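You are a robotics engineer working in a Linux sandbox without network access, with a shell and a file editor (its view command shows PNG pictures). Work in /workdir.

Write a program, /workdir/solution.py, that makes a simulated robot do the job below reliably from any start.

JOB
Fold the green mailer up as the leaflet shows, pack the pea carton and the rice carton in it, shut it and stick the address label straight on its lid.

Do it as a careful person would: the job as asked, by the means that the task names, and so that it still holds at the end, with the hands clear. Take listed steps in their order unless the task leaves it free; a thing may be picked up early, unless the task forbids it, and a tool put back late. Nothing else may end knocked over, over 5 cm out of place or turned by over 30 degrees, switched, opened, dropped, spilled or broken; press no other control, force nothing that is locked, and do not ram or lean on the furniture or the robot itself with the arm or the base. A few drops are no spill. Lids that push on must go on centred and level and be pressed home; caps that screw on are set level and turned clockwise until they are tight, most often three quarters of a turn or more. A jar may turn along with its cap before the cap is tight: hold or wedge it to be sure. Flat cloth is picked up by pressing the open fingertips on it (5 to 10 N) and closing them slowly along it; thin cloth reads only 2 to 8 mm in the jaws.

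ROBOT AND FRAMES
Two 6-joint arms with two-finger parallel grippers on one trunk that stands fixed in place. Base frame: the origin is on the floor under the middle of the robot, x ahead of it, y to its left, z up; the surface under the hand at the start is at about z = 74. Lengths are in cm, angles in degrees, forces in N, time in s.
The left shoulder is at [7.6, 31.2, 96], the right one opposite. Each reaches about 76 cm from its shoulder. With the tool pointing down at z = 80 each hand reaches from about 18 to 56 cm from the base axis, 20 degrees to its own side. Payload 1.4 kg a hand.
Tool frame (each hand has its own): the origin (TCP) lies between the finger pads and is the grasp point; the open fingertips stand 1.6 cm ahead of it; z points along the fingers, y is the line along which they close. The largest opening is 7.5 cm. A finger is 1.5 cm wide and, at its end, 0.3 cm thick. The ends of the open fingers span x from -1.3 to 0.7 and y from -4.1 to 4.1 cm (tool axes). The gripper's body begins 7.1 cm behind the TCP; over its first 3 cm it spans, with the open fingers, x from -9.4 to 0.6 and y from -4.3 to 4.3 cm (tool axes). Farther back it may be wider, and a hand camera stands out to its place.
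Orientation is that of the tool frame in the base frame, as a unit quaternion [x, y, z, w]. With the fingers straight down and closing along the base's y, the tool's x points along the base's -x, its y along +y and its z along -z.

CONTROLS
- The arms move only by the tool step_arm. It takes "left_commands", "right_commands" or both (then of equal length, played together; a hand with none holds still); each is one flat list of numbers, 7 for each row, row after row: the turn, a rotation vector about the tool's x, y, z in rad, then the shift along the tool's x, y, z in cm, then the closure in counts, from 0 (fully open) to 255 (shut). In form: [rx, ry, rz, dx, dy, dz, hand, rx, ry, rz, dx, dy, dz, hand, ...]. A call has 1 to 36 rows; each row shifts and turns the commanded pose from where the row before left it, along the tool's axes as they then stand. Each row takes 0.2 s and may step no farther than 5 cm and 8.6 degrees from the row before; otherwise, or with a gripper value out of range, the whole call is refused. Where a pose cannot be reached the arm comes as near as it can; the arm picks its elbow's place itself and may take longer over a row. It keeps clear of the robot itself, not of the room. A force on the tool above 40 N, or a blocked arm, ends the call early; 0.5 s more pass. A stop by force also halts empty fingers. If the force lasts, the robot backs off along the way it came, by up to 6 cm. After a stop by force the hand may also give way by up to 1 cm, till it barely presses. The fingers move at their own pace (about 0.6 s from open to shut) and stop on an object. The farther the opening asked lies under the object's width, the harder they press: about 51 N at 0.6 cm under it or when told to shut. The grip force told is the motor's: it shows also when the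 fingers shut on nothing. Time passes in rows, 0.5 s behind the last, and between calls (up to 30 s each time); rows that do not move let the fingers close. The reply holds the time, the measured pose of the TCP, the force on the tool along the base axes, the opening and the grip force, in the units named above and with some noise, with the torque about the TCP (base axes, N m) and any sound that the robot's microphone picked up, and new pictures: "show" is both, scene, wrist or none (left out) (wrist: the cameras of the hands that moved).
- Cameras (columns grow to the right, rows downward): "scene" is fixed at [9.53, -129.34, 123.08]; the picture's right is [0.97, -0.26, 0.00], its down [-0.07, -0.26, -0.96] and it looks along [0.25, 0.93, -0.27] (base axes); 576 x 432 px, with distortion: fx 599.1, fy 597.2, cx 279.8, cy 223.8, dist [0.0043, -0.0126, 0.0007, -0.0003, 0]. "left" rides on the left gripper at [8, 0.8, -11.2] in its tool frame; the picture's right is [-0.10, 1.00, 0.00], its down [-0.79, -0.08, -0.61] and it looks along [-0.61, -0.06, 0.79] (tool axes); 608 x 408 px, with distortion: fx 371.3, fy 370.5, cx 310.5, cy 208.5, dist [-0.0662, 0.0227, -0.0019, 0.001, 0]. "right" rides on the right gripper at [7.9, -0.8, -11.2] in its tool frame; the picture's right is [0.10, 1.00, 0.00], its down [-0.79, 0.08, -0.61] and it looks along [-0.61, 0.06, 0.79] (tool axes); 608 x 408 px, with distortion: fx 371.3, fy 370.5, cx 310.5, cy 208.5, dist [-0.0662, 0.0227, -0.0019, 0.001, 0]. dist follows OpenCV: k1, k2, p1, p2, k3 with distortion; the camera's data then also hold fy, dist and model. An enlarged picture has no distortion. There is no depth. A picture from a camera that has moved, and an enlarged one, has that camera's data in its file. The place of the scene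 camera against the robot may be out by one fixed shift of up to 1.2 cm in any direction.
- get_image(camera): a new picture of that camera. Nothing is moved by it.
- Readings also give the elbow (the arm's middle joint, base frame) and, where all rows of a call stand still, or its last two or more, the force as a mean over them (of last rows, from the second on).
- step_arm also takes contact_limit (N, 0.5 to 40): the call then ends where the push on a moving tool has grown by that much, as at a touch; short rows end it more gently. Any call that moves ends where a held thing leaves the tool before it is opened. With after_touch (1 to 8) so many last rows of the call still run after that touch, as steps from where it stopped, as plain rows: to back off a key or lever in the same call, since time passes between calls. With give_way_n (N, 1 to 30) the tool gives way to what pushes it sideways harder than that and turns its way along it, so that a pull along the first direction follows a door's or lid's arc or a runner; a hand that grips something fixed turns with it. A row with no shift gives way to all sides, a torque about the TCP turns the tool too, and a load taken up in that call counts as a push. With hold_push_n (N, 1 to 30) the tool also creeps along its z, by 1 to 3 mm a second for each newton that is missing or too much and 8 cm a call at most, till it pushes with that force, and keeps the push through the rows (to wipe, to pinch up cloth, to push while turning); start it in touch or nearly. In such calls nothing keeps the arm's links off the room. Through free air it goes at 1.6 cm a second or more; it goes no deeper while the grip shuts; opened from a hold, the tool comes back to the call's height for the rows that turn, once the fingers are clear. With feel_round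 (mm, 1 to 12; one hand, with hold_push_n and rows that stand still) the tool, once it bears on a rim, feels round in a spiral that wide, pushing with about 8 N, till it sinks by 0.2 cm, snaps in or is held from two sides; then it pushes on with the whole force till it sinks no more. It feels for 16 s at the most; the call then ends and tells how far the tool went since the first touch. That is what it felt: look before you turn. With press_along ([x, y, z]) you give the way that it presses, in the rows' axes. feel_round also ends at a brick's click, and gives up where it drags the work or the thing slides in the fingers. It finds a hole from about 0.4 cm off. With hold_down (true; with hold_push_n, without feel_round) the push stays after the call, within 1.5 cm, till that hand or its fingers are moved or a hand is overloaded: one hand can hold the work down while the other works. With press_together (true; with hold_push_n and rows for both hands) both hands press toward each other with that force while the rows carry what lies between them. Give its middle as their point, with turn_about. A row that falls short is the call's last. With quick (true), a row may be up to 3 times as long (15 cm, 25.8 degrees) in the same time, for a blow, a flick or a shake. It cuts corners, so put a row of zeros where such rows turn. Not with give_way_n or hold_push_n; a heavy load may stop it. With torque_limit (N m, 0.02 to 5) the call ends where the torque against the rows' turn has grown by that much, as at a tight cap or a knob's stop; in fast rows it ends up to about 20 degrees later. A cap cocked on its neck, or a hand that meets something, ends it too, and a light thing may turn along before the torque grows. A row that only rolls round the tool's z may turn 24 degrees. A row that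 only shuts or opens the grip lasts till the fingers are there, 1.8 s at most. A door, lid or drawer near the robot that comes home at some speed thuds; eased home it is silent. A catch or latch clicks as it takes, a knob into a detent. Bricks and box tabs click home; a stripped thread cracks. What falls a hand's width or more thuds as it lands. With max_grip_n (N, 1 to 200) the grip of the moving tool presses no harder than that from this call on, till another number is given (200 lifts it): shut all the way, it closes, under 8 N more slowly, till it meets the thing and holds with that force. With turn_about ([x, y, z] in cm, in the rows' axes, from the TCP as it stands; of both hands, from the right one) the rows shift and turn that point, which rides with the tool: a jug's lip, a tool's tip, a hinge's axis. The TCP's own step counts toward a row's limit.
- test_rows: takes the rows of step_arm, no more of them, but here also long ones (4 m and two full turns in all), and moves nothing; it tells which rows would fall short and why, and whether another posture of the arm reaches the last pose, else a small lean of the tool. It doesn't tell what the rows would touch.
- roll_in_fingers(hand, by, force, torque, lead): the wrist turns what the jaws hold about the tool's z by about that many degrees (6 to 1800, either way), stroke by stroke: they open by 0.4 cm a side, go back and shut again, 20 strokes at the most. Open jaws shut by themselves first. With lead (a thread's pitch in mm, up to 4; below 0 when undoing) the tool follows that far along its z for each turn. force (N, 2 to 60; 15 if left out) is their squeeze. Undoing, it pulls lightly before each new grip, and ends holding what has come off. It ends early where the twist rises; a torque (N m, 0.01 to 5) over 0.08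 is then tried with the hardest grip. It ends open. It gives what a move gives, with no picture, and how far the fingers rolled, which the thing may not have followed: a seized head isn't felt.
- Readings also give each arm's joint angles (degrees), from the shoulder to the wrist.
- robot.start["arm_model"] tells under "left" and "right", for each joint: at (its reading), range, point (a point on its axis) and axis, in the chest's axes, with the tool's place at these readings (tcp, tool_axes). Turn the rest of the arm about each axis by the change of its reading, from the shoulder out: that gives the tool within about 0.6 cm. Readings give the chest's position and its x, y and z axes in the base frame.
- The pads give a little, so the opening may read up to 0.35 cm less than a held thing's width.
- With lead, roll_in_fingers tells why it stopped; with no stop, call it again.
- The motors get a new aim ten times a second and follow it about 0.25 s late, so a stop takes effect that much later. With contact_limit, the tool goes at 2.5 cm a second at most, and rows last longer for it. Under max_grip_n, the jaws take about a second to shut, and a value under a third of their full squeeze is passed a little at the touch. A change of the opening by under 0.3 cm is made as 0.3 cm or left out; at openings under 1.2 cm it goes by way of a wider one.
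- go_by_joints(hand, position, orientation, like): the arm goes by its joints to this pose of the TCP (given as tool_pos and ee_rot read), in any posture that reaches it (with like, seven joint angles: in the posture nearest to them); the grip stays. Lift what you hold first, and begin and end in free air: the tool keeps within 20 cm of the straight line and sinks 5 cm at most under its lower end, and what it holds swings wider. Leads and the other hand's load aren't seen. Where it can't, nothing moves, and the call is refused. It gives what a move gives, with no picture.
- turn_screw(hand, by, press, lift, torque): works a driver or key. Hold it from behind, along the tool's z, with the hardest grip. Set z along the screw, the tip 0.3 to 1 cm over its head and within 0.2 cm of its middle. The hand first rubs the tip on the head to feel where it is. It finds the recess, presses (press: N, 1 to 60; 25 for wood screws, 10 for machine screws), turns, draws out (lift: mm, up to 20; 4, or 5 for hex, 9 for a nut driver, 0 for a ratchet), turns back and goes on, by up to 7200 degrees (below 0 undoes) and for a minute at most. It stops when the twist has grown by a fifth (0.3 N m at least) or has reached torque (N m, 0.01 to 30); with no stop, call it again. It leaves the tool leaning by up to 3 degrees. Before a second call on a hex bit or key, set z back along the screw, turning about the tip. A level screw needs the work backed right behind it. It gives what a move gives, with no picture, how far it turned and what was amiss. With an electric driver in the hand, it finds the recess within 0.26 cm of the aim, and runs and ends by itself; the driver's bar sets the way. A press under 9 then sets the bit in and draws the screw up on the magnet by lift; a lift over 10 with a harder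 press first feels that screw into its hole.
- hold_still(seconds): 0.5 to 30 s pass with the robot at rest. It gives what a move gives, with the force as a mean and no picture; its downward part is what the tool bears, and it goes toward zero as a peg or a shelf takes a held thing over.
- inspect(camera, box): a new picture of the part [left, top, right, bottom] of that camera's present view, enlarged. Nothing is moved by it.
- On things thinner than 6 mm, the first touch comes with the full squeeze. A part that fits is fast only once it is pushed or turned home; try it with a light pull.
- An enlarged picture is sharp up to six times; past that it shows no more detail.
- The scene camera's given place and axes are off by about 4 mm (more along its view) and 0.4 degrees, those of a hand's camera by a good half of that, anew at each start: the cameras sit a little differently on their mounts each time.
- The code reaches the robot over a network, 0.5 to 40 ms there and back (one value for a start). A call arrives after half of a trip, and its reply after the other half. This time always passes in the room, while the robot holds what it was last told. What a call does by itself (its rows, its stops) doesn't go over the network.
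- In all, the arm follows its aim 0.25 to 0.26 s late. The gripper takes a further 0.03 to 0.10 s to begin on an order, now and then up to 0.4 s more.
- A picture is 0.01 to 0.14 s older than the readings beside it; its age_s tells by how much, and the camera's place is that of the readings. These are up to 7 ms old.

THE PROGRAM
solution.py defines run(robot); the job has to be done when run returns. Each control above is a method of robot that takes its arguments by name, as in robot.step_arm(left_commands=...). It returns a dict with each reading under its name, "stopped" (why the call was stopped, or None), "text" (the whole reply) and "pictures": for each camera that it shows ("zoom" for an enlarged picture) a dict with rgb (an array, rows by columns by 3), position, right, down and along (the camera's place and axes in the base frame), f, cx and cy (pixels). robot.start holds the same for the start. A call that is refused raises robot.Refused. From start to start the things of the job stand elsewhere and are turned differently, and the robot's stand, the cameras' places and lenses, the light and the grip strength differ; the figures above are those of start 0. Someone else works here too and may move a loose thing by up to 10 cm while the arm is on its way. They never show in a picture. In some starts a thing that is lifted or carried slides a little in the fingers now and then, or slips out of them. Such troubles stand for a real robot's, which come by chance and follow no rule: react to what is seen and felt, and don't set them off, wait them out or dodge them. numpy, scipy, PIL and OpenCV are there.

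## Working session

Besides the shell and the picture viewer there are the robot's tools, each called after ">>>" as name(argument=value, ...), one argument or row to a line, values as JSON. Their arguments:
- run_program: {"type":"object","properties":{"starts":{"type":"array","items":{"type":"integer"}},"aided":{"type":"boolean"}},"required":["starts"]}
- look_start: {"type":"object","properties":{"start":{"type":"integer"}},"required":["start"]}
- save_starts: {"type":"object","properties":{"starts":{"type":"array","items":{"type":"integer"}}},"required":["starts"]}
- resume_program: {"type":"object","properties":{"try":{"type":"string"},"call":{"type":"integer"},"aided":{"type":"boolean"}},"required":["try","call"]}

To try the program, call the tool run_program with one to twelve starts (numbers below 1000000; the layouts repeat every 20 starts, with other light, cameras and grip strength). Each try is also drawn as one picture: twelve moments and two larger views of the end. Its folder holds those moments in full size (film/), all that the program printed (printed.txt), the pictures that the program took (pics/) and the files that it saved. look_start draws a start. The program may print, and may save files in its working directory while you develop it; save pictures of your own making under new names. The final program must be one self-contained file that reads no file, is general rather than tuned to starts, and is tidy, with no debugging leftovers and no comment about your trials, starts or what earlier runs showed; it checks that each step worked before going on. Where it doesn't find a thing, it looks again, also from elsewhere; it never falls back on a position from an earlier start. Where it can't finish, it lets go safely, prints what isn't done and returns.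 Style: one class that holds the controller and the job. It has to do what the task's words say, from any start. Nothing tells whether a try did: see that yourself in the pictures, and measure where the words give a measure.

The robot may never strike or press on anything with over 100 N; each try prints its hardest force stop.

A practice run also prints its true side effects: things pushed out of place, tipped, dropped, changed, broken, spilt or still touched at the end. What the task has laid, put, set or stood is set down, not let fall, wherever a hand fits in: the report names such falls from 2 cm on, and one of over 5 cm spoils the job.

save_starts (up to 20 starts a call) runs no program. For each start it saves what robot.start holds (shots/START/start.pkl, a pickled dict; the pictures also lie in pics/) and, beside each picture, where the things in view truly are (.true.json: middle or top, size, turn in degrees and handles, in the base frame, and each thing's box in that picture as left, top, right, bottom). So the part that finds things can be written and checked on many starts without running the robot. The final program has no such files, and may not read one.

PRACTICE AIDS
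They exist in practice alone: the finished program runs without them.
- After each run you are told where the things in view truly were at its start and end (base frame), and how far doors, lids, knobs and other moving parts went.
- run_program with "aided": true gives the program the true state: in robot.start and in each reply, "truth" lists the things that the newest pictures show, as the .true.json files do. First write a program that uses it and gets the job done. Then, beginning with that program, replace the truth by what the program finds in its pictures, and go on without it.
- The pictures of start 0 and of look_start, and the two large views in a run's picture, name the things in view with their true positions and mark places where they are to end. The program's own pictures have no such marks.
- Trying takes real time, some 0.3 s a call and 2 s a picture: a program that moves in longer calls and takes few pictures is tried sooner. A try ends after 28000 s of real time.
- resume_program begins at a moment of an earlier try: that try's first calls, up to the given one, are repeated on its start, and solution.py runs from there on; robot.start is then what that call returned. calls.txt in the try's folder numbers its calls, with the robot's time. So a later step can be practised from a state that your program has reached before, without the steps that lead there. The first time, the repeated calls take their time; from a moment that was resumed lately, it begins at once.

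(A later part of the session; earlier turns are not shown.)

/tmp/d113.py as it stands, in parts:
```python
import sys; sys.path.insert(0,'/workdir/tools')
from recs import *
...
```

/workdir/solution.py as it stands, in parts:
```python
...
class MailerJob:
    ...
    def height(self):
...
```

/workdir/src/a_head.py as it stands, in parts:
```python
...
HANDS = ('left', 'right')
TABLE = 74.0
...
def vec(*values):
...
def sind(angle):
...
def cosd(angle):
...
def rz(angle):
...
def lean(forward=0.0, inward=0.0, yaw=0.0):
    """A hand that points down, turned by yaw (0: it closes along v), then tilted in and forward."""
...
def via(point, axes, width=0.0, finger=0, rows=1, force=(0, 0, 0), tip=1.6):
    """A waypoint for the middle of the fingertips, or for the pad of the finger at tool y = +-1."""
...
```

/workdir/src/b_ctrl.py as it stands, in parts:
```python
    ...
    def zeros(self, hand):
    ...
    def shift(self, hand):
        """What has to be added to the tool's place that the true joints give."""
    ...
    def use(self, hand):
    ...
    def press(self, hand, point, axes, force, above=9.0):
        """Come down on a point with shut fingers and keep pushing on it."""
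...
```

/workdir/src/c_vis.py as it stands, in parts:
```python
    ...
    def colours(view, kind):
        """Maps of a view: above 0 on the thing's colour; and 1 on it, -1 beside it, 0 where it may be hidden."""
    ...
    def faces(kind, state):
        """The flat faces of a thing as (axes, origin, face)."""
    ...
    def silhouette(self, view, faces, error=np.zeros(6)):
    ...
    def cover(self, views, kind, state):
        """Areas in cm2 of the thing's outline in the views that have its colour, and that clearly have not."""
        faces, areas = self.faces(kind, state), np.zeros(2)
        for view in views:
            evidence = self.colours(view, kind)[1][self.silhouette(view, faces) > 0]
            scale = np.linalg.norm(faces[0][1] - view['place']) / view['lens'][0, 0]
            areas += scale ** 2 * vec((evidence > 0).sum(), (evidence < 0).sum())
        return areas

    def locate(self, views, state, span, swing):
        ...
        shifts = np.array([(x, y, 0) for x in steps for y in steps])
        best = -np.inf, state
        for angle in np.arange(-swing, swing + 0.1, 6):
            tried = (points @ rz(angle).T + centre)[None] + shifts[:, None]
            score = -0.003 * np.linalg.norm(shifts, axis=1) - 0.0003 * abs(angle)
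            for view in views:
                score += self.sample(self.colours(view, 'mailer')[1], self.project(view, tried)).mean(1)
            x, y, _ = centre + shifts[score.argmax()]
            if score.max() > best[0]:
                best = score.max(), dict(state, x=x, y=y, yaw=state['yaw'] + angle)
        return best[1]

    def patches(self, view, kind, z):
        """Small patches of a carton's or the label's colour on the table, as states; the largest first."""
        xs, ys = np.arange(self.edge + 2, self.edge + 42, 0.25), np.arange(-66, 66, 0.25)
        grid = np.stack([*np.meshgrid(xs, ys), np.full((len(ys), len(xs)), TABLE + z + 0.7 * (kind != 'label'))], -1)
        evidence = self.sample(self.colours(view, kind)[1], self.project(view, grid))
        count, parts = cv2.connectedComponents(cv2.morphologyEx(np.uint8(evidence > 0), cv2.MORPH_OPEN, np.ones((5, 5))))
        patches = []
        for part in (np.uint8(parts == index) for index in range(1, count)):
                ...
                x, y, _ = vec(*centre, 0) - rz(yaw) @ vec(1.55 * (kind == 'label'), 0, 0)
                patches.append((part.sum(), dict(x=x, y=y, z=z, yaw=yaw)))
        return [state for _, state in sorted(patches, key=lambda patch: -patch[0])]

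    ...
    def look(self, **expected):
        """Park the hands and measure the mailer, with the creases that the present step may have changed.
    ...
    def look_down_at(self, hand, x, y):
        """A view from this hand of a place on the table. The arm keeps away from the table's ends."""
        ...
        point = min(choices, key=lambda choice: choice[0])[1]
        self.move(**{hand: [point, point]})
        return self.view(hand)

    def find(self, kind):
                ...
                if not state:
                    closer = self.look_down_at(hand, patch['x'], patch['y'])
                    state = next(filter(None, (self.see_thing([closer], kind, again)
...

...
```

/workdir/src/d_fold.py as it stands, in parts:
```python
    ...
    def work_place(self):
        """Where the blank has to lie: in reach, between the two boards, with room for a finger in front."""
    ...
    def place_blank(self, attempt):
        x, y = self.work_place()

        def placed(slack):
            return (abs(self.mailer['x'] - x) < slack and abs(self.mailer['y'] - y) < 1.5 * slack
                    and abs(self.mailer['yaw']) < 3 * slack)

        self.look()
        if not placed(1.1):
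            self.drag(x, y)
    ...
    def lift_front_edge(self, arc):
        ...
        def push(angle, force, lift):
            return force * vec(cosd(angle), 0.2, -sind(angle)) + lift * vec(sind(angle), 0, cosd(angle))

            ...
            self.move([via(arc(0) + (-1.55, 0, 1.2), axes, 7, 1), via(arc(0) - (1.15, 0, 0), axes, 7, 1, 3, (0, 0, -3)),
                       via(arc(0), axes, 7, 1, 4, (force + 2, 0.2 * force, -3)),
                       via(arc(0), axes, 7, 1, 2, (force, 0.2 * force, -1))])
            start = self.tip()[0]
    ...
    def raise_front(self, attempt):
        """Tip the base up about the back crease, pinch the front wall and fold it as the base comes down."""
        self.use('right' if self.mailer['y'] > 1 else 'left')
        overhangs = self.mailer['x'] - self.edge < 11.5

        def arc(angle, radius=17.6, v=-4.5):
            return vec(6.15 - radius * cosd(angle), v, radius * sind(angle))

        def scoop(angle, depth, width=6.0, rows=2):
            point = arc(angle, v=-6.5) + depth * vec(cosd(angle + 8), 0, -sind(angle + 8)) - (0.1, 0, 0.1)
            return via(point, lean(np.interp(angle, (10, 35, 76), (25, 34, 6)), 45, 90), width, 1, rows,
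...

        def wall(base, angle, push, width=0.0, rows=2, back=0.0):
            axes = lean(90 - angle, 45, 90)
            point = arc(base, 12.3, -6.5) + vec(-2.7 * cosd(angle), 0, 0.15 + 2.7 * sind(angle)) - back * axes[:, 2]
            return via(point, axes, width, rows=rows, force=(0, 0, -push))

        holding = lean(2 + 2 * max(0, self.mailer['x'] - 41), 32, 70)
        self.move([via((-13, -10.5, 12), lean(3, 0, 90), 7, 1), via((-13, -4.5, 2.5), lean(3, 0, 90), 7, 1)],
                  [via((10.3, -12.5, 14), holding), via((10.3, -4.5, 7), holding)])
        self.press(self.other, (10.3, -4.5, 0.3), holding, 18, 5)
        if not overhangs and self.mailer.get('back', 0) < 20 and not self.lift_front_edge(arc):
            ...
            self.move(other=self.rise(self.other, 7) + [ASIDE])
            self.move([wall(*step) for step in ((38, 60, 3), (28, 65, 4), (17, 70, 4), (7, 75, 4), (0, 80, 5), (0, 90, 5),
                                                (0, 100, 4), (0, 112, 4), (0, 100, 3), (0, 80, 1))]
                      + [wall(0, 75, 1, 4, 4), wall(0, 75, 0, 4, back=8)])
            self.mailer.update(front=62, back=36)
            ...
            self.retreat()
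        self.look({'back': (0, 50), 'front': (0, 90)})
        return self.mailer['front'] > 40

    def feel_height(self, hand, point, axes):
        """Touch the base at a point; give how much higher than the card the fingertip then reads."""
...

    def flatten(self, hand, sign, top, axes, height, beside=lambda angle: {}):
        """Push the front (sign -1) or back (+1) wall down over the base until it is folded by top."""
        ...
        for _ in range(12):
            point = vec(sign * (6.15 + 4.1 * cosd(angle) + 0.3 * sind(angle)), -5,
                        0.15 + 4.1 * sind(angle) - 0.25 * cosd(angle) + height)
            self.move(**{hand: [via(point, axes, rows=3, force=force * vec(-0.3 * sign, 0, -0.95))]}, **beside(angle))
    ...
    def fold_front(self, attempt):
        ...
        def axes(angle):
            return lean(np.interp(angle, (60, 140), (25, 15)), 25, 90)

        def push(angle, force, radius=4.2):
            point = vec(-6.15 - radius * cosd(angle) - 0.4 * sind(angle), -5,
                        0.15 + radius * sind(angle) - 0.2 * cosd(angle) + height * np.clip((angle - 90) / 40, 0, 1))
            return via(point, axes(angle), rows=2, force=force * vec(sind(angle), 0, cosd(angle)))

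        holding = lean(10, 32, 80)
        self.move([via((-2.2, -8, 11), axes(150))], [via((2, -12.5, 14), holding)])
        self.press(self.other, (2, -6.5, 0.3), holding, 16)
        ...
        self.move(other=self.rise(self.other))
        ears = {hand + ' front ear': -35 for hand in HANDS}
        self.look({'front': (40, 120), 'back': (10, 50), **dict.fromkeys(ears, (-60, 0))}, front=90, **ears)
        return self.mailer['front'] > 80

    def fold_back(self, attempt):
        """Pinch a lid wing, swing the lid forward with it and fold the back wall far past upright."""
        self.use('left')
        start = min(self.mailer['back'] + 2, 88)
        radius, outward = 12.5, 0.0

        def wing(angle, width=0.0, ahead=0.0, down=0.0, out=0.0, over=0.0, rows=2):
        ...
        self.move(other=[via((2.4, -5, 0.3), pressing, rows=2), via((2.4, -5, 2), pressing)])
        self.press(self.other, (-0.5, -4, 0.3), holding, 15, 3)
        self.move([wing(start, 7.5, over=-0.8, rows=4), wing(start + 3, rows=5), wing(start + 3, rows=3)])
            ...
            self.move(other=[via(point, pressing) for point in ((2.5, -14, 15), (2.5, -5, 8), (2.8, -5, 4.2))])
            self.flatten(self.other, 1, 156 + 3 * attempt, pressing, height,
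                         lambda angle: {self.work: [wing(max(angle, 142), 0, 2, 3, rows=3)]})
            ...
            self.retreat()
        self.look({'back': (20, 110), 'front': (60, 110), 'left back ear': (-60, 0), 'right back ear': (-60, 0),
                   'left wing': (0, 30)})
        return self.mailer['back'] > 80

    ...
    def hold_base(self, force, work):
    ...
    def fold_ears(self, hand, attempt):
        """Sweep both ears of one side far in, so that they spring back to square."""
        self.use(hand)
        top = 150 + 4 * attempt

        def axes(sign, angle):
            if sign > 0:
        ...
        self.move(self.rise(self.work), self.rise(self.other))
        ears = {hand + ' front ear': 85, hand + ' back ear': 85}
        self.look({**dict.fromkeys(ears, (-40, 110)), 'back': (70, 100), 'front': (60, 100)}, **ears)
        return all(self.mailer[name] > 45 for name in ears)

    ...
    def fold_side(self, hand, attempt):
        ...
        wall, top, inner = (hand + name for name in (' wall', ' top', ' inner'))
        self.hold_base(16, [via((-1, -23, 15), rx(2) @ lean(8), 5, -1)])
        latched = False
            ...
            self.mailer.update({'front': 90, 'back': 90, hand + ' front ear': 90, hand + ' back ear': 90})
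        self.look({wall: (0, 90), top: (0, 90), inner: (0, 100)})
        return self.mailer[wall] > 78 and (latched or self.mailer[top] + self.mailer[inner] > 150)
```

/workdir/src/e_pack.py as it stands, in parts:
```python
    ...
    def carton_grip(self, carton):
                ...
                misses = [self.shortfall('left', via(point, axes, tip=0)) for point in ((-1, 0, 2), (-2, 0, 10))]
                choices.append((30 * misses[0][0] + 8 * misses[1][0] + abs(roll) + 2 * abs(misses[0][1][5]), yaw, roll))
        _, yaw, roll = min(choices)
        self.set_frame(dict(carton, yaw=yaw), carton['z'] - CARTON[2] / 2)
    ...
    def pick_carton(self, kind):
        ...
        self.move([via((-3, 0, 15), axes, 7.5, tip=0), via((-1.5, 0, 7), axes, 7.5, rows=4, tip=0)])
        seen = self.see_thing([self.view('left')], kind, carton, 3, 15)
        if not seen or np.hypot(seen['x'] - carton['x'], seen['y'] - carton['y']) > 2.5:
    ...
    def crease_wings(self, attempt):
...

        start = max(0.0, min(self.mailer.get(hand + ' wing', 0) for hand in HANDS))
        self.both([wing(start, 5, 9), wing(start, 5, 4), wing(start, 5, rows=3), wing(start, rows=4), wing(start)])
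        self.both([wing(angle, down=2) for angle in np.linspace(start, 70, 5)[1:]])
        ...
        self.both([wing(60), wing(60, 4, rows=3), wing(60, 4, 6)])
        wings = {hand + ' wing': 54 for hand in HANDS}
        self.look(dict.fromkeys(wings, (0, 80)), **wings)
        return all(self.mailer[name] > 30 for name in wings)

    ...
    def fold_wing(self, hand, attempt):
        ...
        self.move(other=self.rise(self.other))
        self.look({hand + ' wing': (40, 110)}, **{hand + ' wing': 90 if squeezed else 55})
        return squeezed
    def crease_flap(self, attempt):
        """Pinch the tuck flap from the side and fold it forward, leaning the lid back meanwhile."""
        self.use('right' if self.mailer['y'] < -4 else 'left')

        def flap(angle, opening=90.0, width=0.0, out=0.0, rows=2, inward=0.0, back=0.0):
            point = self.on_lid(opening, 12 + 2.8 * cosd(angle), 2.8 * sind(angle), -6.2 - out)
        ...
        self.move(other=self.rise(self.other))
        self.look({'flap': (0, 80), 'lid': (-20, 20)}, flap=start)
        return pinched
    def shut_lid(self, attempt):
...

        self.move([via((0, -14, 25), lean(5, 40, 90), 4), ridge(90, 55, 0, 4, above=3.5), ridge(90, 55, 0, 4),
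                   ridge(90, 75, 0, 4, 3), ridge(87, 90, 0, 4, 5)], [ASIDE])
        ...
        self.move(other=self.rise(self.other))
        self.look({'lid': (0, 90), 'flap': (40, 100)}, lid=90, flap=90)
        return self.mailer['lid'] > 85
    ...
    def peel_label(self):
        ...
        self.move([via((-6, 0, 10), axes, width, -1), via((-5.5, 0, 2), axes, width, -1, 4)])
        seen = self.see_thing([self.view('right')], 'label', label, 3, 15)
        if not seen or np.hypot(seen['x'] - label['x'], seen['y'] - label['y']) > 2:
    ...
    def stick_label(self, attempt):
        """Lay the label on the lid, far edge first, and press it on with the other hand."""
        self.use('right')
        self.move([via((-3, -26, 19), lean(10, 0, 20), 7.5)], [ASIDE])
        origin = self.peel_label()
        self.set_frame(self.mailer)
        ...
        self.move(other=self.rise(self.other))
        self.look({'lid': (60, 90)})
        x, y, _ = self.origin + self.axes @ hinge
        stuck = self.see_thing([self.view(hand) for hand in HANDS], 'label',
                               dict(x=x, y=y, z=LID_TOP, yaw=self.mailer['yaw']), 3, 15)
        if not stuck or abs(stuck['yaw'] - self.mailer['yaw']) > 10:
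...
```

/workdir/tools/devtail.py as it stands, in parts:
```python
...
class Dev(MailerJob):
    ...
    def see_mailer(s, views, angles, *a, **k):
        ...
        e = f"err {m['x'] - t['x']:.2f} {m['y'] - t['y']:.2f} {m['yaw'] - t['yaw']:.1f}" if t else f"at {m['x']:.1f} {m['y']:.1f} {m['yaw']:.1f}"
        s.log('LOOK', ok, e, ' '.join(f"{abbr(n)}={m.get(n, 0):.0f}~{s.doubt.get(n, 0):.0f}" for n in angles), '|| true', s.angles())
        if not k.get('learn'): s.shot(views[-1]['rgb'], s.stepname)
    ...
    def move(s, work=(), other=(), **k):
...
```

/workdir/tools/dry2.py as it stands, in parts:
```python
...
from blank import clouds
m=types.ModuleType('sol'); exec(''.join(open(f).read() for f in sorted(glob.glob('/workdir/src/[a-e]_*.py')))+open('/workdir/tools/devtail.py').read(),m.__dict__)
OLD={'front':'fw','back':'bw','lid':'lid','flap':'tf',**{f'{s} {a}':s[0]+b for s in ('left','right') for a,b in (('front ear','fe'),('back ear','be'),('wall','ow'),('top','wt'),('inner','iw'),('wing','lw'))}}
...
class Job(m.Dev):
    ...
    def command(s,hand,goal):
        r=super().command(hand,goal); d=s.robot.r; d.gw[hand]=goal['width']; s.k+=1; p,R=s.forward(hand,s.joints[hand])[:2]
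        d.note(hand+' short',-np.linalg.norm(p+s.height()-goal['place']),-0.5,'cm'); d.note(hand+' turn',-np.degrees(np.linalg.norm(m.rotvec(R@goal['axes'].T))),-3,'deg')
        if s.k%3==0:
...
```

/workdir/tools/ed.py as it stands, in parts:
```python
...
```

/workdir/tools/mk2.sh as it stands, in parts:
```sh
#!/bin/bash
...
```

```bash
cd /workdir/tools; cat > /tmp/e1.py <<'E'
import sys; sys.path.insert(0,'/workdir/tools')
from ed import *
sub('src/c_vis.py',
("""        faces, areas = self.faces(kind, state), np.zeros(2)
        for view in views:
            evidence = self.colours(view, kind)[1][self.silhouette(view, faces) > 0]
            scale = np.linalg.norm(faces[0][1] - view['place']) / view['lens'][0, 0]
""","""        faces, areas = self.faces(kind, state), np.zeros(2)
        middle = vec(self.mailer['x'], self.mailer['y'], TABLE) if kind == 'mailer' else faces[0][1]
        for view in views:
            evidence = self.colours(view, kind)[1][self.silhouette(view, faces) > 0]
            scale = np.linalg.norm(middle - view['place']) / view['lens'][0, 0]
"""),
("""        best = -np.inf, state
        for angle in np.arange(-swing, swing + 0.1, 6):
            tried = (points @ rz(angle).T + centre)[None] + shifts[:, None]
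            score = -0.003 * np.linalg.norm(shifts, axis=1) - 0.0003 * abs(angle)
""","""        best = []
        for angle in np.arange(-swing, swing + 0.1, 6):
            tried = (points @ rz(angle).T + centre)[None] + shifts[:, None]
            score = -0.003 * np.linalg.norm(shifts, axis=1)
"""),
("""            if score.max() > best[0]:
                best = score.max(), dict(state, x=x, y=y, yaw=state['yaw'] + angle)
        return best[1]
""","""            best.append(dict(state, x=x, y=y, yaw=state['yaw'] + angle))
        return max(best, key=lambda tried: self.cover(views, 'mailer', tried) @ (1, -1))
"""),
("""        xs, ys = np.arange(self.edge + 2, self.edge + 42, 0.25), np.arange(-66, 66, 0.25)
""","""        xs = np.arange(self.edge + 2, self.edge + 42, 0.25)
        ys = np.arange(-70, -12, 0.25) if kind == 'label' else np.arange(5, 68, 0.25)
"""),
("""        count, parts = cv2.connectedComponents(cv2.morphologyEx(np.uint8(evidence > 0), cv2.MORPH_OPEN, np.ones((5, 5))))
""","""        solid = cv2.morphologyEx(np.uint8(evidence > 0), cv2.MORPH_OPEN, np.ones((5, 5)))
        count, parts = cv2.connectedComponents(solid)
"""),
("patches.append((part.sum(), dict(","patches.append((int(part.sum()), dict("),
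("closer = self.look_down_at(hand, patch['x'], patch['y'])","closer = self.look_down_at(hand, patch['x'], np.clip(patch['y'], -54, 52))"),
)
sub('src/d_fold.py',
("""        x, y = self.work_place()

""","""        x, y = self.work_place()
        self.loose = {}

"""),
("""        self.use('right' if self.mailer['y'] > 1 else 'left')
        overhangs = self.mailer['x'] - self.edge < 11.5
""","""        self.use('right' if self.mailer['y'] > 1 else 'left')
        self.loose = {'back': (0, 50), 'front': (0, 90)}
        if self.mailer.get('front', 0) > 40:
            return True
        overhangs = self.mailer['x'] - self.edge < 11.5
        # The blank is drawn back while its lid rises, so that the flap clears whatever stands behind it.
        pull = np.clip(self.mailer['x'] - self.edge - 14.7, 0, 4.5)
"""),
("""        def wall(base, angle, push, width=0.0, rows=2, back=0.0):
            axes = lean(90 - angle, 45, 90)
            point = arc(base, 12.3, -6.5) + vec(-2.7 * cosd(angle), 0, 0.15 + 2.7 * sind(angle)) - back * axes[:, 2]
""","""        def wall(base, angle, push, width=0.0, rows=2, back=0.0):
            axes = lean(90 - angle, 45, 90)
            point = arc(base, 12.3, -6.5) + vec(-2.7 * cosd(angle), 0, 0.15 + 2.7 * sind(angle)) - back * axes[:, 2]
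            point[0] -= pull * np.interp(base, (0, 28, 47, 48), (0, 1, 1, 0))
"""),
("""            self.move([wall(*step) for step in ((38, 60, 3), (28, 65, 4), (17, 70, 4), (7, 75, 4), (0, 80, 5), (0, 90, 5),
                                                (0, 100, 4), (0, 112, 4), (0, 100, 3), (0, 80, 1))]
""","""            self.move([wall(*step) for step in ((46, 60, 1), (38, 60, 3), (28, 65, 4), (17, 70, 4), (7, 75, 4),
                                                (0, 80, 5), (0, 90, 5), (0, 100, 4), (0, 112, 4), (0, 100, 3), (0, 80, 1))]
"""),
("""        self.look({'back': (0, 50), 'front': (0, 90)})
""","""        self.look()
"""),
("""        ears = {hand + ' front ear': -35 for hand in HANDS}
        self.look({'front': (40, 120), 'back': (10, 50), **dict.fromkeys(ears, (-60, 0))}, front=90, **ears)
""","""        self.look(front=90, **dict.fromkeys(ears, -35))
"""),
("""        holding = lean(10, 32, 80)
        self.move([via((-2.2, -8, 11), axes(150))]""","""        ears = [hand + ' front ear' for hand in HANDS]
        self.loose = {'front': (40, 120), 'back': (0, 50), **dict.fromkeys(ears, (-60, 0))}
        holding = lean(10, 32, 80)
        self.move([via((-2.2, -8, 11), axes(150))]"""),
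("""        self.use('left')
        start = min(""","""        self.use('left')
        self.loose = {'back': (20, 110), 'front': (60, 110), 'left back ear': (-60, 0), 'right back ear': (-60, 0),
                      'left wing': (0, 30)}
        start = min("""),
("""        self.look({'back': (20, 110), 'front': (60, 110), 'left back ear': (-60, 0), 'right back ear': (-60, 0),
                   'left wing': (0, 30)})
""","""        self.look()
"""),
("""        top = 150 + 4 * attempt
""","""        ears, top = [hand + ' front ear', hand + ' back ear'], 150 + 4 * attempt
        self.loose = {**dict.fromkeys(ears, (-40, 110)), 'back': (70, 100), 'front': (60, 100)}
"""),
("""        ears = {hand + ' front ear': 85, hand + ' back ear': 85}
        self.look({**dict.fromkeys(ears, (-40, 110)), 'back': (70, 100), 'front': (60, 100)}, **ears)
""","""        self.look(**dict.fromkeys(ears, 85))
"""),
("""        self.hold_base(16, [via((-1, -23, 15)""","""        self.loose = {wall: (0, 90), top: (0, 90), inner: (0, 100)}
        self.hold_base(16, [via((-1, -23, 15)"""),
("""        self.look({wall: (0, 90), top: (0, 90), inner: (0, 100)})
""","""        self.look()
"""),
)
sub('src/e_pack.py',
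("kind, carton, 3, 15)","kind, carton)"),
("'label', label, 3, 15)","'label', label)"),
("yaw=self.mailer['yaw']), 3, 15)","yaw=self.mailer['yaw']))"),
("""        self.use('left')
        if attempt and""","""        self.use('left')
        self.loose = {}
        if attempt and"""),
("""        start = max(0.0, min(self.mailer.get(hand + ' wing', 0) for hand in HANDS))
""","""        wings = [hand + ' wing' for hand in HANDS]
        self.loose = dict.fromkeys(wings, (0, 80))
        start = max(0.0, min(self.mailer.get(name, 0) for name in wings))
"""),
("""        wings = {hand + ' wing': 54 for hand in HANDS}
        self.look(dict.fromkeys(wings, (0, 80)), **wings)
""","""        self.look(**dict.fromkeys(wings, 54))
"""),
("""        self.use(hand)

        def wing(angle, gap""","""        self.use(hand)
        self.loose = {hand + ' wing': (40, 110)}

        def wing(angle, gap"""),
("self.look({hand + ' wing': (40, 110)}, **{","self.look(**{"),
("""        self.use('right' if self.mailer['y'] < -4 else 'left')
""","""        self.use('right' if self.mailer['y'] < -4 else 'left')
        self.loose = {'flap': (0, 80), 'lid': (-20, 20)}
"""),
("self.look({'flap': (0, 80), 'lid': (-20, 20)}, flap=start)","self.look(flap=start)"),
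("""        self.move([via((0, -14, 25)""","""        self.loose = {'lid': (0, 90), 'flap': (40, 100)}
        self.move([via((0, -14, 25)"""),
("self.look({'lid': (0, 90), 'flap': (40, 100)}, lid=90, flap=90)","self.look(lid=90, flap=90)"),
("""        self.use('right')
        self.move([via((-3, -26, 19), lean(10, 0, 20)""","""        self.use('right')
        self.loose = {'lid': (60, 90)}
        self.move([via((-3, -26, 19), lean(10, 0, 20)"""),
("self.look({'lid': (60, 90)})","self.look()"),
)
sub('tools/devtail.py',("~{s.doubt.get(n, 0):.0f}",""),("for n in angles), '||","for n in [*angles, 'base']), '||"))
sub('tools/dry2.py',("p+s.height()-goal","p+s.shift(hand)-goal"))
E
python3 /tmp/e1.py; python3 /tmp/d113.py 069_start113 | grep -v fit; python3 cal4.py 069_start100 069_start109 069_start117 069_start114 069_start102
```

```text
069_start113 0 True -0.09 -0.08 -0.6
069_start113 0 True 0.01 0.18 -0.5
069_start113 0 True -0.09 0.05 -0.4
069_start113 0 True -0.09 -0.08 -0.5
069_start113 1 True -0.09 -0.08 -0.6
069_start113 1 True 0.01 0.19 -0.5
069_start113 1 True -0.09 0.05 -0.5
069_start113 1 True -0.09 -0.08 -0.5
069_start100 1 -0.18 -0.11 -0.2 | 1 -0.03 0.09 -0.2 | 1 -0.15 0.01 -0.2 | 1 -0.13 -0.07 -0.1 | 1 -0.02 -0.08 -0.0 | 1 -0.08 -0.10 -0.0 | 
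   [ 0.42 -0.05  0.41 -1.56  1.75  0.98] [-0.15 -0.23 -0.23 -4.23 -0.45 -0.49] [0.44 0.04 0.19]
   edge 24.5
   pea (array([ 8.02, 34.3 ]), None) (array([-0.05, -0.09]), (array([-0.03,  0.04, -0.04]), np.float64(-0.0)))
   rice (array([-0.73,  0.88]), (array([-0.25,  0.42, -0.03]), np.float64(-1.3)))
   label (array([-1.79, -0.81]), (array([-0.49, -0.18,  0.06]), np.float64(-0.3)))
   test mean [-0.01  0.05  0.06  0.07  0.14  0.02  0.05  0.07  0.01 -0.11  0.07  0.07] 
   sd [0.09 0.17 0.19 0.11 0.24 0.13 0.07 0.11 0.08 0.17 0.1  0.15]
069_start109 1 -0.12 -0.01 -0.2 | 1 -0.04 0.09 -0.2 | 1 -0.12 0.03 -0.2 | 1 -0.02 -0.05 -0.3 | 1 0.04 -0.06 -0.2 | 1 0.07 -0.06 -0.3 | 
   [-0.44  0.18  0.08 -2.81 -0.99  0.78] [-0.24 -0.34 -0.08 -1.62 -0.4   1.66] [-0.6  -0.47 -0.15]
   edge 19.625
   pea (array([-0.64,  0.38]), (array([-0.61,  0.34,  0.09]), np.float64(0.4)))
069_start117 1 -0.08 0.21 -0.4 | 1 0.02 0.19 -0.3 | 1 -0.06 0.13 -0.3 | 1 -0.09 0.13 -0.3 | 1 -0.02 0.06 -0.3 | 1 -0.00 0.10 -0.3 | 
   [-0.07 -0.26  0.52 -1.96  0.4  -5.81] [-0.38 -0.43  0.69  4.9  -0.4  -3.66] [-0.45 -0.59  0.12]
   edge 24.5
   pea (array([-0.32, -0.06]), (array([-0.27,  0.23, -0.02]), np.float64(-0.5)))
069_start114 1 -0.02 -0.18 -0.3 | 1 -0.00 0.07 -0.1 | 1 -0.10 -0.00 -0.2 | 1 0.10 0.04 0.0 | 1 0.18 0.12 -0.0 | 1 0.15 0.03 0.0 | 
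   [ 0.38 -0.33  0.12  1.37  2.14  2.38] [-0.15 -0.03  0.28  0.91  0.69 -4.45] [0.67 0.27 0.27]
   edge 19.75
   pea (array([-0.11, -0.03]), (array([ 0.01,  0.4 , -0.06]), np.float64(-0.5)))
   rice (array([-0.07,  0.21]), (array([-0.06,  0.28,  0.07]), np.float64(-0.3)))
   label (array([-1.85, -0.92]), (array([-0.31, -0.4 ,  0.04]), np.float64(-0.1))) (array([ 18.91, -29.84]), None)
069_start102 1 0.13 -0.15 -0.3 | 1 0.07 -0.13 -0.2 | 1 0.01 -0.11 -0.2 | 1 -0.02 -0.11 -0.3 | 1 0.03 -0.15 -0.3 | 1 0.02 -0.10 -0.3 | 
   [-0.43  0.15  0.3  -4.27 -1.32  0.61] [-0.44 -0.27  0.39  4.6  -1.55  1.06] [0.5  0.49 0.17]
   edge 34.625
   pea (array([-2.22, -0.32]), (array([-0.47,  0.93,  0.  ]), np.float64(0.0)))
   rice
   rice (array([-0.77,  1.12]), (array([-0.18,  0.35, -0.03]), np.float64(-1.3)))
   label (array([23.87, 24.3 ]), None) (array([-1.96, -0.8 ]), None)
   label (array([-1.61, -0.83]), (array([-0.09, -0.43,  0.  ]), np.float64(0.4))) (array([21.75, 36.3 ]), None) (array([25.62, 12.3 ]), None)
   test mean [-0.15  0.12 -0.04  0.15  0.01  0.32  0.02  0.06  0.01 -0.13 -0.06  0.31] 
   sd [0.11 0.08 0.16 0.12 0.17 0.18 0.09 0.15 0.06 0.12 0.17 0.13]
```

```bash
cd /workdir; for s in 102 114; do echo == $s; grep -n -A22 -m1 "STEP 2" runs/069_start$s/log.txt | cut -c1-230; done; echo; grep -A22 -m1 "STEP 3" runs/069_start100/log.txt | cut -c1-230
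```

```text
== 102
116:[138] STEP 2 fold_front 0 t 159.8 real 241
117-[139]   fold_front L[-2.1 -7.9 11.1] d[0.1 0.1 0.1] F[-4 -3  1] w0.00 a0 R[  2.2 -12.5  14. ] d[0.2 0.  0. ] F[-7 -1 -1] w0.00 a0
118-[140]   fold_front.press R[ 2.1 -6.5  2.1] d[ 0.1  0.  -0.2] F[2 1 2] w0.00 a0
119-[141]   fold_front.press R[ 1.4 -6.7 -0.4] d[-0.6 -0.2 -0.7] F[ 2 -1 17] w0.00 a2
120-[142]   feel_height.press L[-2.4 -5.3  2.2] d[-0.2 -0.3 -0.1] F[0 1 2] w0.00 a0
121-[143]   feel_height.press L[-2.5 -5.3  1.1] d[-0.3 -0.3  0.8] F[-5 -3 17] w0.00 a1
122-[144]   fold_front L[-4.2 -6.1  3.1] d[-0.5 -1.1 -1.2] F[-7 -3  2] w0.00 a2
123-[145]   flatten L[-4.8 -6.2  1.9] d[-1.5 -1.2 -1.9] F[-6 -1  4] w0.00 a4
124-[146]   flatten L[-4.7 -6.3  1.6] d[-1.7 -1.3 -2. ] F[-6 -1  3] w0.00 a5
125-[148]   fold_front L[-8.4 -5.1  9.6] d[-0.1 -0.1 -0.3] F[-1 -2 -2] w0.00 a0
126-[149]   fold_front R[ 2.1 -6.4 12.9] d[0.2 0.1 0.3] F[ 0 -1 -2] w0.00 a0
127-[150]   park.both L[ -3.1 -19.3  18.7] d[-0.1 -0.3 -0.3] F[-9 -5 -2] w7.49 a0 R[ -2.6 -19.1  19.4] d[ 0.4 -0.1  0.4] F[4 2 2] w7.49 a1
128-[153] LOOK True err -0.13 -0.43 -1.0 fw=54~1 bw=29~0 lfe=2~1 rfe=2~1 || true fw=52 | 47.6 -9.4 -13
129-[153] FAILED fold_front fw=52 | 47.6 -9.4 -13
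130-[153] STEP 2 fold_front 1 t 194.1 real 284
131-[154]   fold_front L[-2.5 -8.2 11.2] d[-0.3 -0.2  0.2] F[-5 -2  1] w0.00 a0 R[  2.  -12.5  13.7] d[ 0.  -0.  -0.3] F[-3 -1  1] w0.00 a0
132-[155]   fold_front.press R[ 2.1 -6.6  2.3] d[ 0.1 -0.1 -0. ] F[-1  0  3] w0.00 a0
133-[156]   fold_front.press R[ 1.6 -6.9 -0.4] d[-0.4 -0.4 -0.7] F[ 0  0 17] w0.00 a1
134-[157]   feel_height.press L[-2.4 -4.9  2. ] d[-0.2  0.1 -0.3] F[3 0 2] w0.00 a0
135-[158]   feel_height.press L[-2.5 -5.1  1.1] d[-0.3 -0.1  0.8] F[-2 -1 16] w0.00 a1
136-[159]   fold_front L[-4.  -5.9  3.4] d[-0.3 -0.9 -0.9] F[-12  -4   3] w0.00 a2
137-[160]   flatten L[-4.6 -5.8  2.3] d[-1.3 -0.8 -1.6] F[-3  0  4] w0.00 a4
138-[161]   flatten L[-4.8 -6.   1.6] d[-1.8 -1.  -2. ] F[-6 -1  4] w0.00 a5
== 114
74:[90] STEP 2 fold_front 0 t 124.7 real 192
75-[91]   fold_front L[  1.9 -12.6  14. ] d[-0.1 -0.1  0. ] F[-1  1  1] w0.00 a0 R[-2.1 -8.1 11. ] d[ 0.1 -0.1  0. ] F[3 2 1] w0.00 a0
76-[92]   fold_front.press L[ 1.8 -6.4  2.4] d[-0.2  0.1  0.1] F[-1  0  3] w0.00 a0
77-[93]   fold_front.press L[ 1.5 -6.7  0.3] d[-0.5 -0.2 -0. ] F[-4 -1 22] w0.00 a1
78-[94]   feel_height.press R[-2.3 -5.   2.5] d[-0.1 -0.   0.2] F[-2 -2  3] w0.00 a0
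79-[95]   feel_height.press R[-2.5 -5.1  0.6] d[-0.3 -0.1  0.3] F[-2 -4 14] w0.00 a0
80-[96]   fold_front R[-4.3 -5.3  3.4] d[-0.6 -0.3 -0.3] F[-6  0  5] w0.00 a2
81-[97]   flatten R[-4.2 -5.3  3.1] d[-0.9 -0.3 -0.2] F[-6 -3  6] w0.00 a2
82-[98]   flatten R[-4.  -5.3  3. ] d[-1.  -0.3 -0.1] F[-6 -2 10] w0.00 a2
83-[99]   flatten R[-3.9 -5.3  2.8] d[-1.1 -0.3 -0. ] F[-6 -1 12] w0.00 a3
84-[100]   flatten R[-3.8 -5.3  2.6] d[-1.1 -0.3  0.1] F[-8 -3 15] w0.00 a3
85-[101]   flatten R[-3.6 -5.4  2.3] d[-1.2 -0.4  0.1] F[-10  -2  20] w0.00 a3
86-[102]   flatten R[-3.5 -5.4  2. ] d[-1.  -0.4 -0.2] F[-7  1 18] w0.00 a3
87-[103]   flatten R[-3.3 -5.3  1.7] d[-0.9 -0.3 -0.5] F[-7  1 16] w0.00 a2
88-[105]   fold_front R[-8.2 -5.  10.2] d[0.1 0.  0.2] F[ 1  1 -3] w0.00 a0
89-[106]   fold_front L[ 1.5 -6.3 12.9] d[-0.1  0.2  0.2] F[-2 -2 -3] w0.00 a1
90-[107]   park.both L[ -3.  -18.9  19.2] d[0.  0.1 0.2] F[3 1 0] w7.45 a0 R[ -2.9 -19.   19.1] d[ 0.1 -0.   0.1] F[-4 -2 -3] w7.49 a0
91-[110] LOOK True err -0.29 -0.00 0.3 fw=135~2 bw=0~0 lfe=-59~2 rfe=-58~2 || true fw=95 bw=6? lfe=-42 rfe=-42 | 38.9 4.7 1
92-[110] DONE fold_front fw=95 bw=6? lfe=-42 rfe=-42 | 38.9 4.7 1
93-[110] STEP 3 fold_back 0 t 164.7 real 249
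94-[111]   fold_back L[ 19.2 -16.6   3.1] d[0. 0. 0.] F[1 0 0] w7.45 a0 R[-0.5 -8.1 14. ] d[0. 0. 0.] F[0 0 0] w0.00 a0 stopped in row 20 (left hand): the force on the tool passed its limit at 40 N (the readings are from after the
95-[111] RAISED stopped in row 20 (left hand): the force on the tool passed its limit at 40 N (the readings are from after the stop); the commanded pose is now the measured one
96-[112] SNAP raised fw=95 bw=6? lfe=-42? rfe=-42 | 38.9 4.7 1

[86] STEP 3 fold_back 0 t 129.4 real 180
[87]   fold_back L[ 16.1 -16.4   8.1] d[ 0.1 -0.1  0.3] F[-12   0   0] w7.50 a0 R[-0.6 -8.1 13.9] d[-0.1 -0.1 -0.1] F[ 0 -2  2] w0.00 a0
[88]   feel_height.press R[ 2.4 -4.9  2.2] d[-0.   0.1 -0.1] F[ 0 -1  2] w0.00 a0
[89]   feel_height.press R[ 2.3 -5.1  0.7] d[-0.1 -0.1  0.4] F[-1  0 13] w0.00 a1
[90]   fold_back R[ 2.3 -4.9  1.8] d[-0.1  0.1 -0.2] F[-3 -1 -1] w0.00 a0
[91]   fold_back.press R[-0.6 -4.   2.3] d[-0.1 -0.   0. ] F[-2 -2  2] w0.00 a0
[92]   fold_back.press R[-0.8 -4.4  0.6] d[-0.3 -0.4  0.3] F[-2 -3 23] w0.00 a1
[93]   fold_back L[ 15.6 -10.5   8.4] d[0. 0. 0.] F[-1  0 -1] w0.22 a0 stopped in row 9 (right hand): the force on the tool passed its limit at 40 N (the readings are from after the
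[93] RAISED stopped in row 9 (right hand): the force on the tool passed its limit at 40 N (the readings are from after the stop); the commanded pose is now the measured one
[94] SNAP raised fw=95 bw=37 lfe=-41? lG=42 rfe=-41 | 41.0 -1.7 -1
[95]   retreat L[ 15.1 -13.3  17.4] d[-0.  -0.1 -0.4] F[-7  0  0] w1.67 a1 R[-1.2 -5.8 17.3] d[ 0.1  0.1 -0.3] F[-2  0 -3] w1.46 a1
[96]   park.both L[ -2.7 -19.   18.7] d[ 0.3 -0.  -0.3] F[5 2 1] w7.47 a0 R[ -3.  -19.   19.2] d[0.  0.  0.2] F[-2  0 -2] w7.47 a1
[99]   park.both L[ -2.8 -18.9  19. ] d[ 0.2  0.1 -0. ] F[4 1 1] w7.47 a0 R[ -2.9 -18.9  19. ] d[ 0.1  0.1 -0. ] F[3 2 2] w7.47 a0
[102] LOOK False err 0.91 0.51 -1.9  || true fw=95 bw=37? lfe=-41 lG=42? rfe=-41 | 40.9 -2.2 1
[103]   look.both L[ -8.  -15.9  26. ] d[ 0.   0.1 -0. ] F[0 0 0] w7.47 a3 R[ -8.  -15.9  25.9] d[-0.   0.1 -0.1] F[6 2 2] w7.47 a4
[106] LOOK False err 0.91 0.51 -1.9  || true fw=95 bw=37? lfe=-41 lG=42? rfe=-41 | 40.9 -2.2 1
[107]   look.both L[  2.  -21.9  28.3] d[-0.   0.1  0.3] F[-7 -1 -3] w7.47 a1 R[  1.9 -22.   27.9] d[-0.1 -0.  -0.1] F[2 1 2] w7.47 a2
[110] LOOK False err 0.91 0.51 -1.9  || true fw=95 bw=37? lfe=-41 lG=42? rfe=-41 | 40.9 -2.2 1
[111]   retreat L[  1.5 -22.   33.5] d[ 0.3 -0.1 -0.1] F[-1 -1 -2] w7.47 a9 R[  1.3 -22.   33.7] d[0.2 0.  0.3] F[-1 -1 -2] w7.47 a10
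[112]   park.both L[ -2.8 -18.9  19. ] d[0.2 0.1 0. ] F[3 1 1] w7.47 a0 R[ -2.9 -19.   19.1] d[0.1 0.  0.1] F[6 1 3] w7.47 a0
[112] END 161.2
```

```bash
cd /workdir/tools; cat > /tmp/e2.py <<'E'
import sys; sys.path.insert(0,'/workdir/tools')
from ed import *
sub('src/d_fold.py',
("def flatten(self, hand, sign, top, axes, height, beside=lambda angle: {}):","def flatten(self, hand, sign, v, top, axes, height, beside=lambda angle: {}):"),
("0.3 * sind(angle)), -5,\n","0.3 * sind(angle)), v,\n"),
("return lean(np.interp(angle, (60, 140), (25, 15)), 25, 90)","return lean(np.interp(angle, (60, 140), (25, 15)), 36, 90)"),
("0.4 * sind(angle), -5,\n","0.4 * sind(angle), -3.5,\n"),
("""            return via(point, axes(angle), rows=2, force=force * vec(sind(angle), 0, cosd(angle)))
""","""            along = min(0.7 * force, 2) * vec(cosd(angle), 0, -sind(angle))
            return via(point, axes(angle), rows=2, force=force * vec(sind(angle), 0, cosd(angle)) + along)
"""),
("""        holding = lean(10, 32, 80)
        self.move([via((-2.2, -8, 11), axes(150))], [via((2, -12.5, 14), holding)])
        self.press(self.other, (2, -6.5, 0.3), holding, 16)
        height = self.feel_height(self.work, vec(-2.2, -5, 0.3), axes(150))
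        self.move([via((-2.2, -5, 1), axes(150), rows=2), via((-3, -5, 8), axes(120)), push(60, 0, 9), push(35, 0, 7),
                   push(40, 0)] + [push(angle, np.interp(angle, (55, 140), (0, 6))) for angle in (60, 80, 100, 115, 130)])
        self.flatten(self.work, -1, 158 + 3 * attempt, axes(150), height)
""","""        holding = lean(4, 36, 80)
        self.move([via((-2.2, -8, 11), axes(150))], [via((3, -12.5, 14), holding)])
        self.press(self.other, (3, -4.5, 0.3), holding, 15)
        height = self.feel_height(self.work, vec(-2.2, -3.5, 0.3), axes(150))
        self.move([via((-2.2, -3.5, 1), axes(150), rows=2), via((-3, -3.5, 8), axes(120)), push(60, 0, 9),
                   push(35, 0, 7), push(40, 0)])
        self.move([push(angle, np.interp(angle, (55, 140), (0, 6))) for angle in (60, 80, 100, 115, 130)],
                  [via((3, -4.5, 0.3), holding, force=(-back, 0, -15)) for back in (1, 2, 3)])
        self.flatten(self.work, -1, -3.5, 158 + 3 * attempt, axes(150), height)
"""),
("self.flatten(self.other, 1, 156","self.flatten(self.other, 1, -5, 156"),
("self.press(self.other, (-0.5, -4, 0.3), holding, 15, 3)","self.press(self.other, (-0.5, -4, 0.3), holding, 12, 3)"),
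("self.press(self.other, (10.3, -4.5, 0.3), holding, 18, 5)","self.press(self.other, (10.3, -4.5, 0.3), holding, 17, 5)"),
("""        self.loose = {wall: (0, 90), top: (0, 90), inner: (0, 100)}
""","""        self.loose = {wall: (0, 90), top: (0, 90), inner: (0, 100)}

        def locked():
            return self.mailer.get(wall, 0) > 78 and self.mailer[top] + self.mailer[inner] > 150

        if locked():
            return True
"""),
("return self.mailer[wall] > 78 and (latched or self.mailer[top] + self.mailer[inner] > 150)","return locked() or latched and self.mailer[wall] > 78"),
)
sub('src/c_vis.py',("self.move(**{hand: [point, point]})","self.move(**{hand: [point, dict(point, rows=4)]})"))
sub('src/e_pack.py',
("""                choices.append((30 * misses[0][0] + 8 * misses[1][0] + abs(roll) + 2 * abs(misses[0][1][5]), yaw, roll))
""","""                outward = max(0, carton['y'] - 12 * sind(yaw) - 52)
                choices.append((30 * misses[0][0] + 8 * misses[1][0] + abs(roll) + 2 * abs(misses[0][1][5]) + outward,
                                yaw, roll))
"""),
("""        self.loose = {'lid': (0, 90), 'flap': (40, 100)}
""","""        self.loose = {'lid': (0, 90), 'flap': (40, 100)}
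        if self.mailer.get('lid', 0) > 85:
            return True
"""))
E
python3 /tmp/e2.py; cd ..; nproc; for k in 0 2 8 11 14; do (timeout 550 python3 tools/dry2.py $k > /tmp/dry_$k.txt 2>&1 &) ; done; sleep 100; for k in 0 2 8 11 14; do echo == $k; cat /tmp/dry_$k.txt | cut -c1-200; done
```

```text
2
== 0
 raise_front/lift_front_edge:906 touch 1.5 m5-m4; arms 3.0 m5-fore r0
 fold_front/fold_front:1001 left platform 1.2 body r10
 fold_side r/square_walls:1143 touch 1.2 body-body
t 618 at 39.1 -3.0
== 2
 fold_ears r/hold_base:1059 right turn -10.9 deg
 fold_ears r/fold_ears:1082 right turn -13.0 deg
 fold_ears l/fold_ears:1085 left turn -6.3 deg
 fold_side r/square_walls:1143 touch 1.2 body-body; right turn -7.6 deg
 pack p/pack:1269 left turn -4.0 deg
 pack p/pack:1278 left turn -4.2 deg
 pack p/pack:1281 left turn -4.0 deg
 pack p/pack:1283 left turn -4.8 deg
 pack r/pick_carton:1224 left turn -4.3 deg
 crease_wings/both:386 right turn -5.9 deg
 fold_wing r/hold_carton:1317 right turn -7.9 deg
 fold_wing r/fold_wing:1331 right turn -7.6 deg
 fold_wing r/fold_wing:1336 right turn -3.7 deg
 crease_flap/hold_carton:1317 right turn -9.0 deg
 crease_flap/crease_flap:1354 right turn -8.2 deg
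 stick_label/peel_label:1406 right turn -5.3 deg
 stick_label/stick_label:1472 left turn -6.4 deg
t 625 at 42.8 -12.3
== 8
 raise_front/lift_front_edge:906 arms 2.6 fore-m5 r11
 raise_front/lift_front_edge:906 arms 2.1 fore-m5 r4
 raise_front/lift_front_edge:909 arms 2.2 fore-m5 r0
 fold_front/fold_front:1001 right platform 0.5 body r10
 fold_ears r/fold_ears:1085 feeder 0.2 body
 fold_side r/raise_side:1126 feeder 0.6 body
 fold_side r/raise_side:1130 feeder 0.2 body
 fold_side r/square_walls:1143 touch 1.2 body-body
 stick_label/peel_label:1406 right platform 0.2 body r17
 stick_label/peel_label:1412 right platform -0.9 body r2
 stick_label/peel_label:1416 right platform 0.7 body r2
 stick_label/peel_label:1419 right platform 0.7 body r8
 stick_label/stick_label:1448 right turn -5.0 deg
 stick_label/stick_label:1462 right turn -9.9 deg
 stick_label/stick_label:1467 right turn -12.1 deg
t 619 at 38.5 1.6
== 11
 raise_front/lift_front_edge:899 arms 2.9 m5-fore r10
 raise_front/lift_front_edge:906 arms 1.7 m5-fore r11
 raise_front/lift_front_edge:906 left turn -7.9 deg; arms 1.7 m5-fore r0
 raise_front/lift_front_edge:909 left turn -3.8 deg; arms 1.2 m5-fore r2
 fold_back/fold_back:1027 left turn -3.6 deg
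 fold_back/fold_back:1031 left turn -5.6 deg
 fold_ears r/hold_base:1059 right turn -4.3 deg
 fold_ears r/fold_ears:1082 right turn -5.5 deg
 fold_side r/square_walls:1143 touch 1.2 body-body
 pack p/pack:1283 left turn -3.7 deg
 fold_wing r/hold_carton:1317 right turn -3.5 deg
 fold_wing r/fold_wing:1331 right turn -3.4 deg
 crease_flap/hold_carton:1317 right turn -4.1 deg
 crease_flap/crease_flap:1354 right turn -3.2 deg
 stick_label/stick_label:1472 left turn -4.4 deg
t 622 at 42.6 -11.3
== 14
 raise_front/lift_front_edge:906 arms 2.7 fore-m5 r11
 raise_front/lift_front_edge:906 arms 2.1 fore-m5 r4
 raise_front/lift_front_edge:909 arms 2.2 fore-m5 r0
 fold_front/fold_front:1001 right platform 0.7 body r10
 fold_side r/square_walls:1143 touch 1.3 body-body
 stick_label/stick_label:1448 right turn -4.3 deg
 stick_label/stick_label:1462 right turn -8.8 deg
 stick_label/stick_label:1467 right turn -10.9 deg
t 634 at 38.5 5.0
```

```bash
cd /workdir/tools; cat > /tmp/e3.py <<'E'
import sys; sys.path.insert(0,'/workdir/tools')
from ed import *
sub('src/d_fold.py',
("return lean(np.interp(angle, (60, 140), (25, 15)), 36, 90)","return lean(np.interp(angle, (35, 70, 140), (16, 22, 15)), 36, 90)"),
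("def arc(angle, radius=17.6, v=-4.5):","def arc(angle, radius=17.6, v=-5.7):"),
("via((-13, -4.5, 2.5), lean(3, 0, 90), 7, 1)","via((-13, -5.7, 2.5), lean(3, 0, 90), 7, 1)"),
("vec(cosd(angle), 0.2, -sind(angle))","vec(cosd(angle), 0.25, -sind(angle))"),
("(force + 2, 0.2 * force, -3)","(force + 2, 0.25 * force, -3)"),
("(force, 0.2 * force, -1)","(force, 0.25 * force, -1)"),
)
E
python3 /tmp/e3.py; cd ..; for k in 11 8; do (timeout 550 python3 tools/dry2.py $k 2 > /tmp/dry_$k.txt 2>&1 &) ; done; sleep 25; for k in 11 8; do echo == $k; cat /tmp/dry_$k.txt | cut -c1-200; done; tools/mk2.sh dev "j.TRIES=2"
```

```text
== 11
 raise_front/lift_front_edge:906 arms 2.8 m5-fore r11
 raise_front/lift_front_edge:906 left turn -6.0 deg; arms 2.9 m5-fore r0
 raise_front/lift_front_edge:909 arms 2.5 m5-fore r4
t 130 at 42.6 -11.3
== 8
t 128 at 38.5 1.6
```

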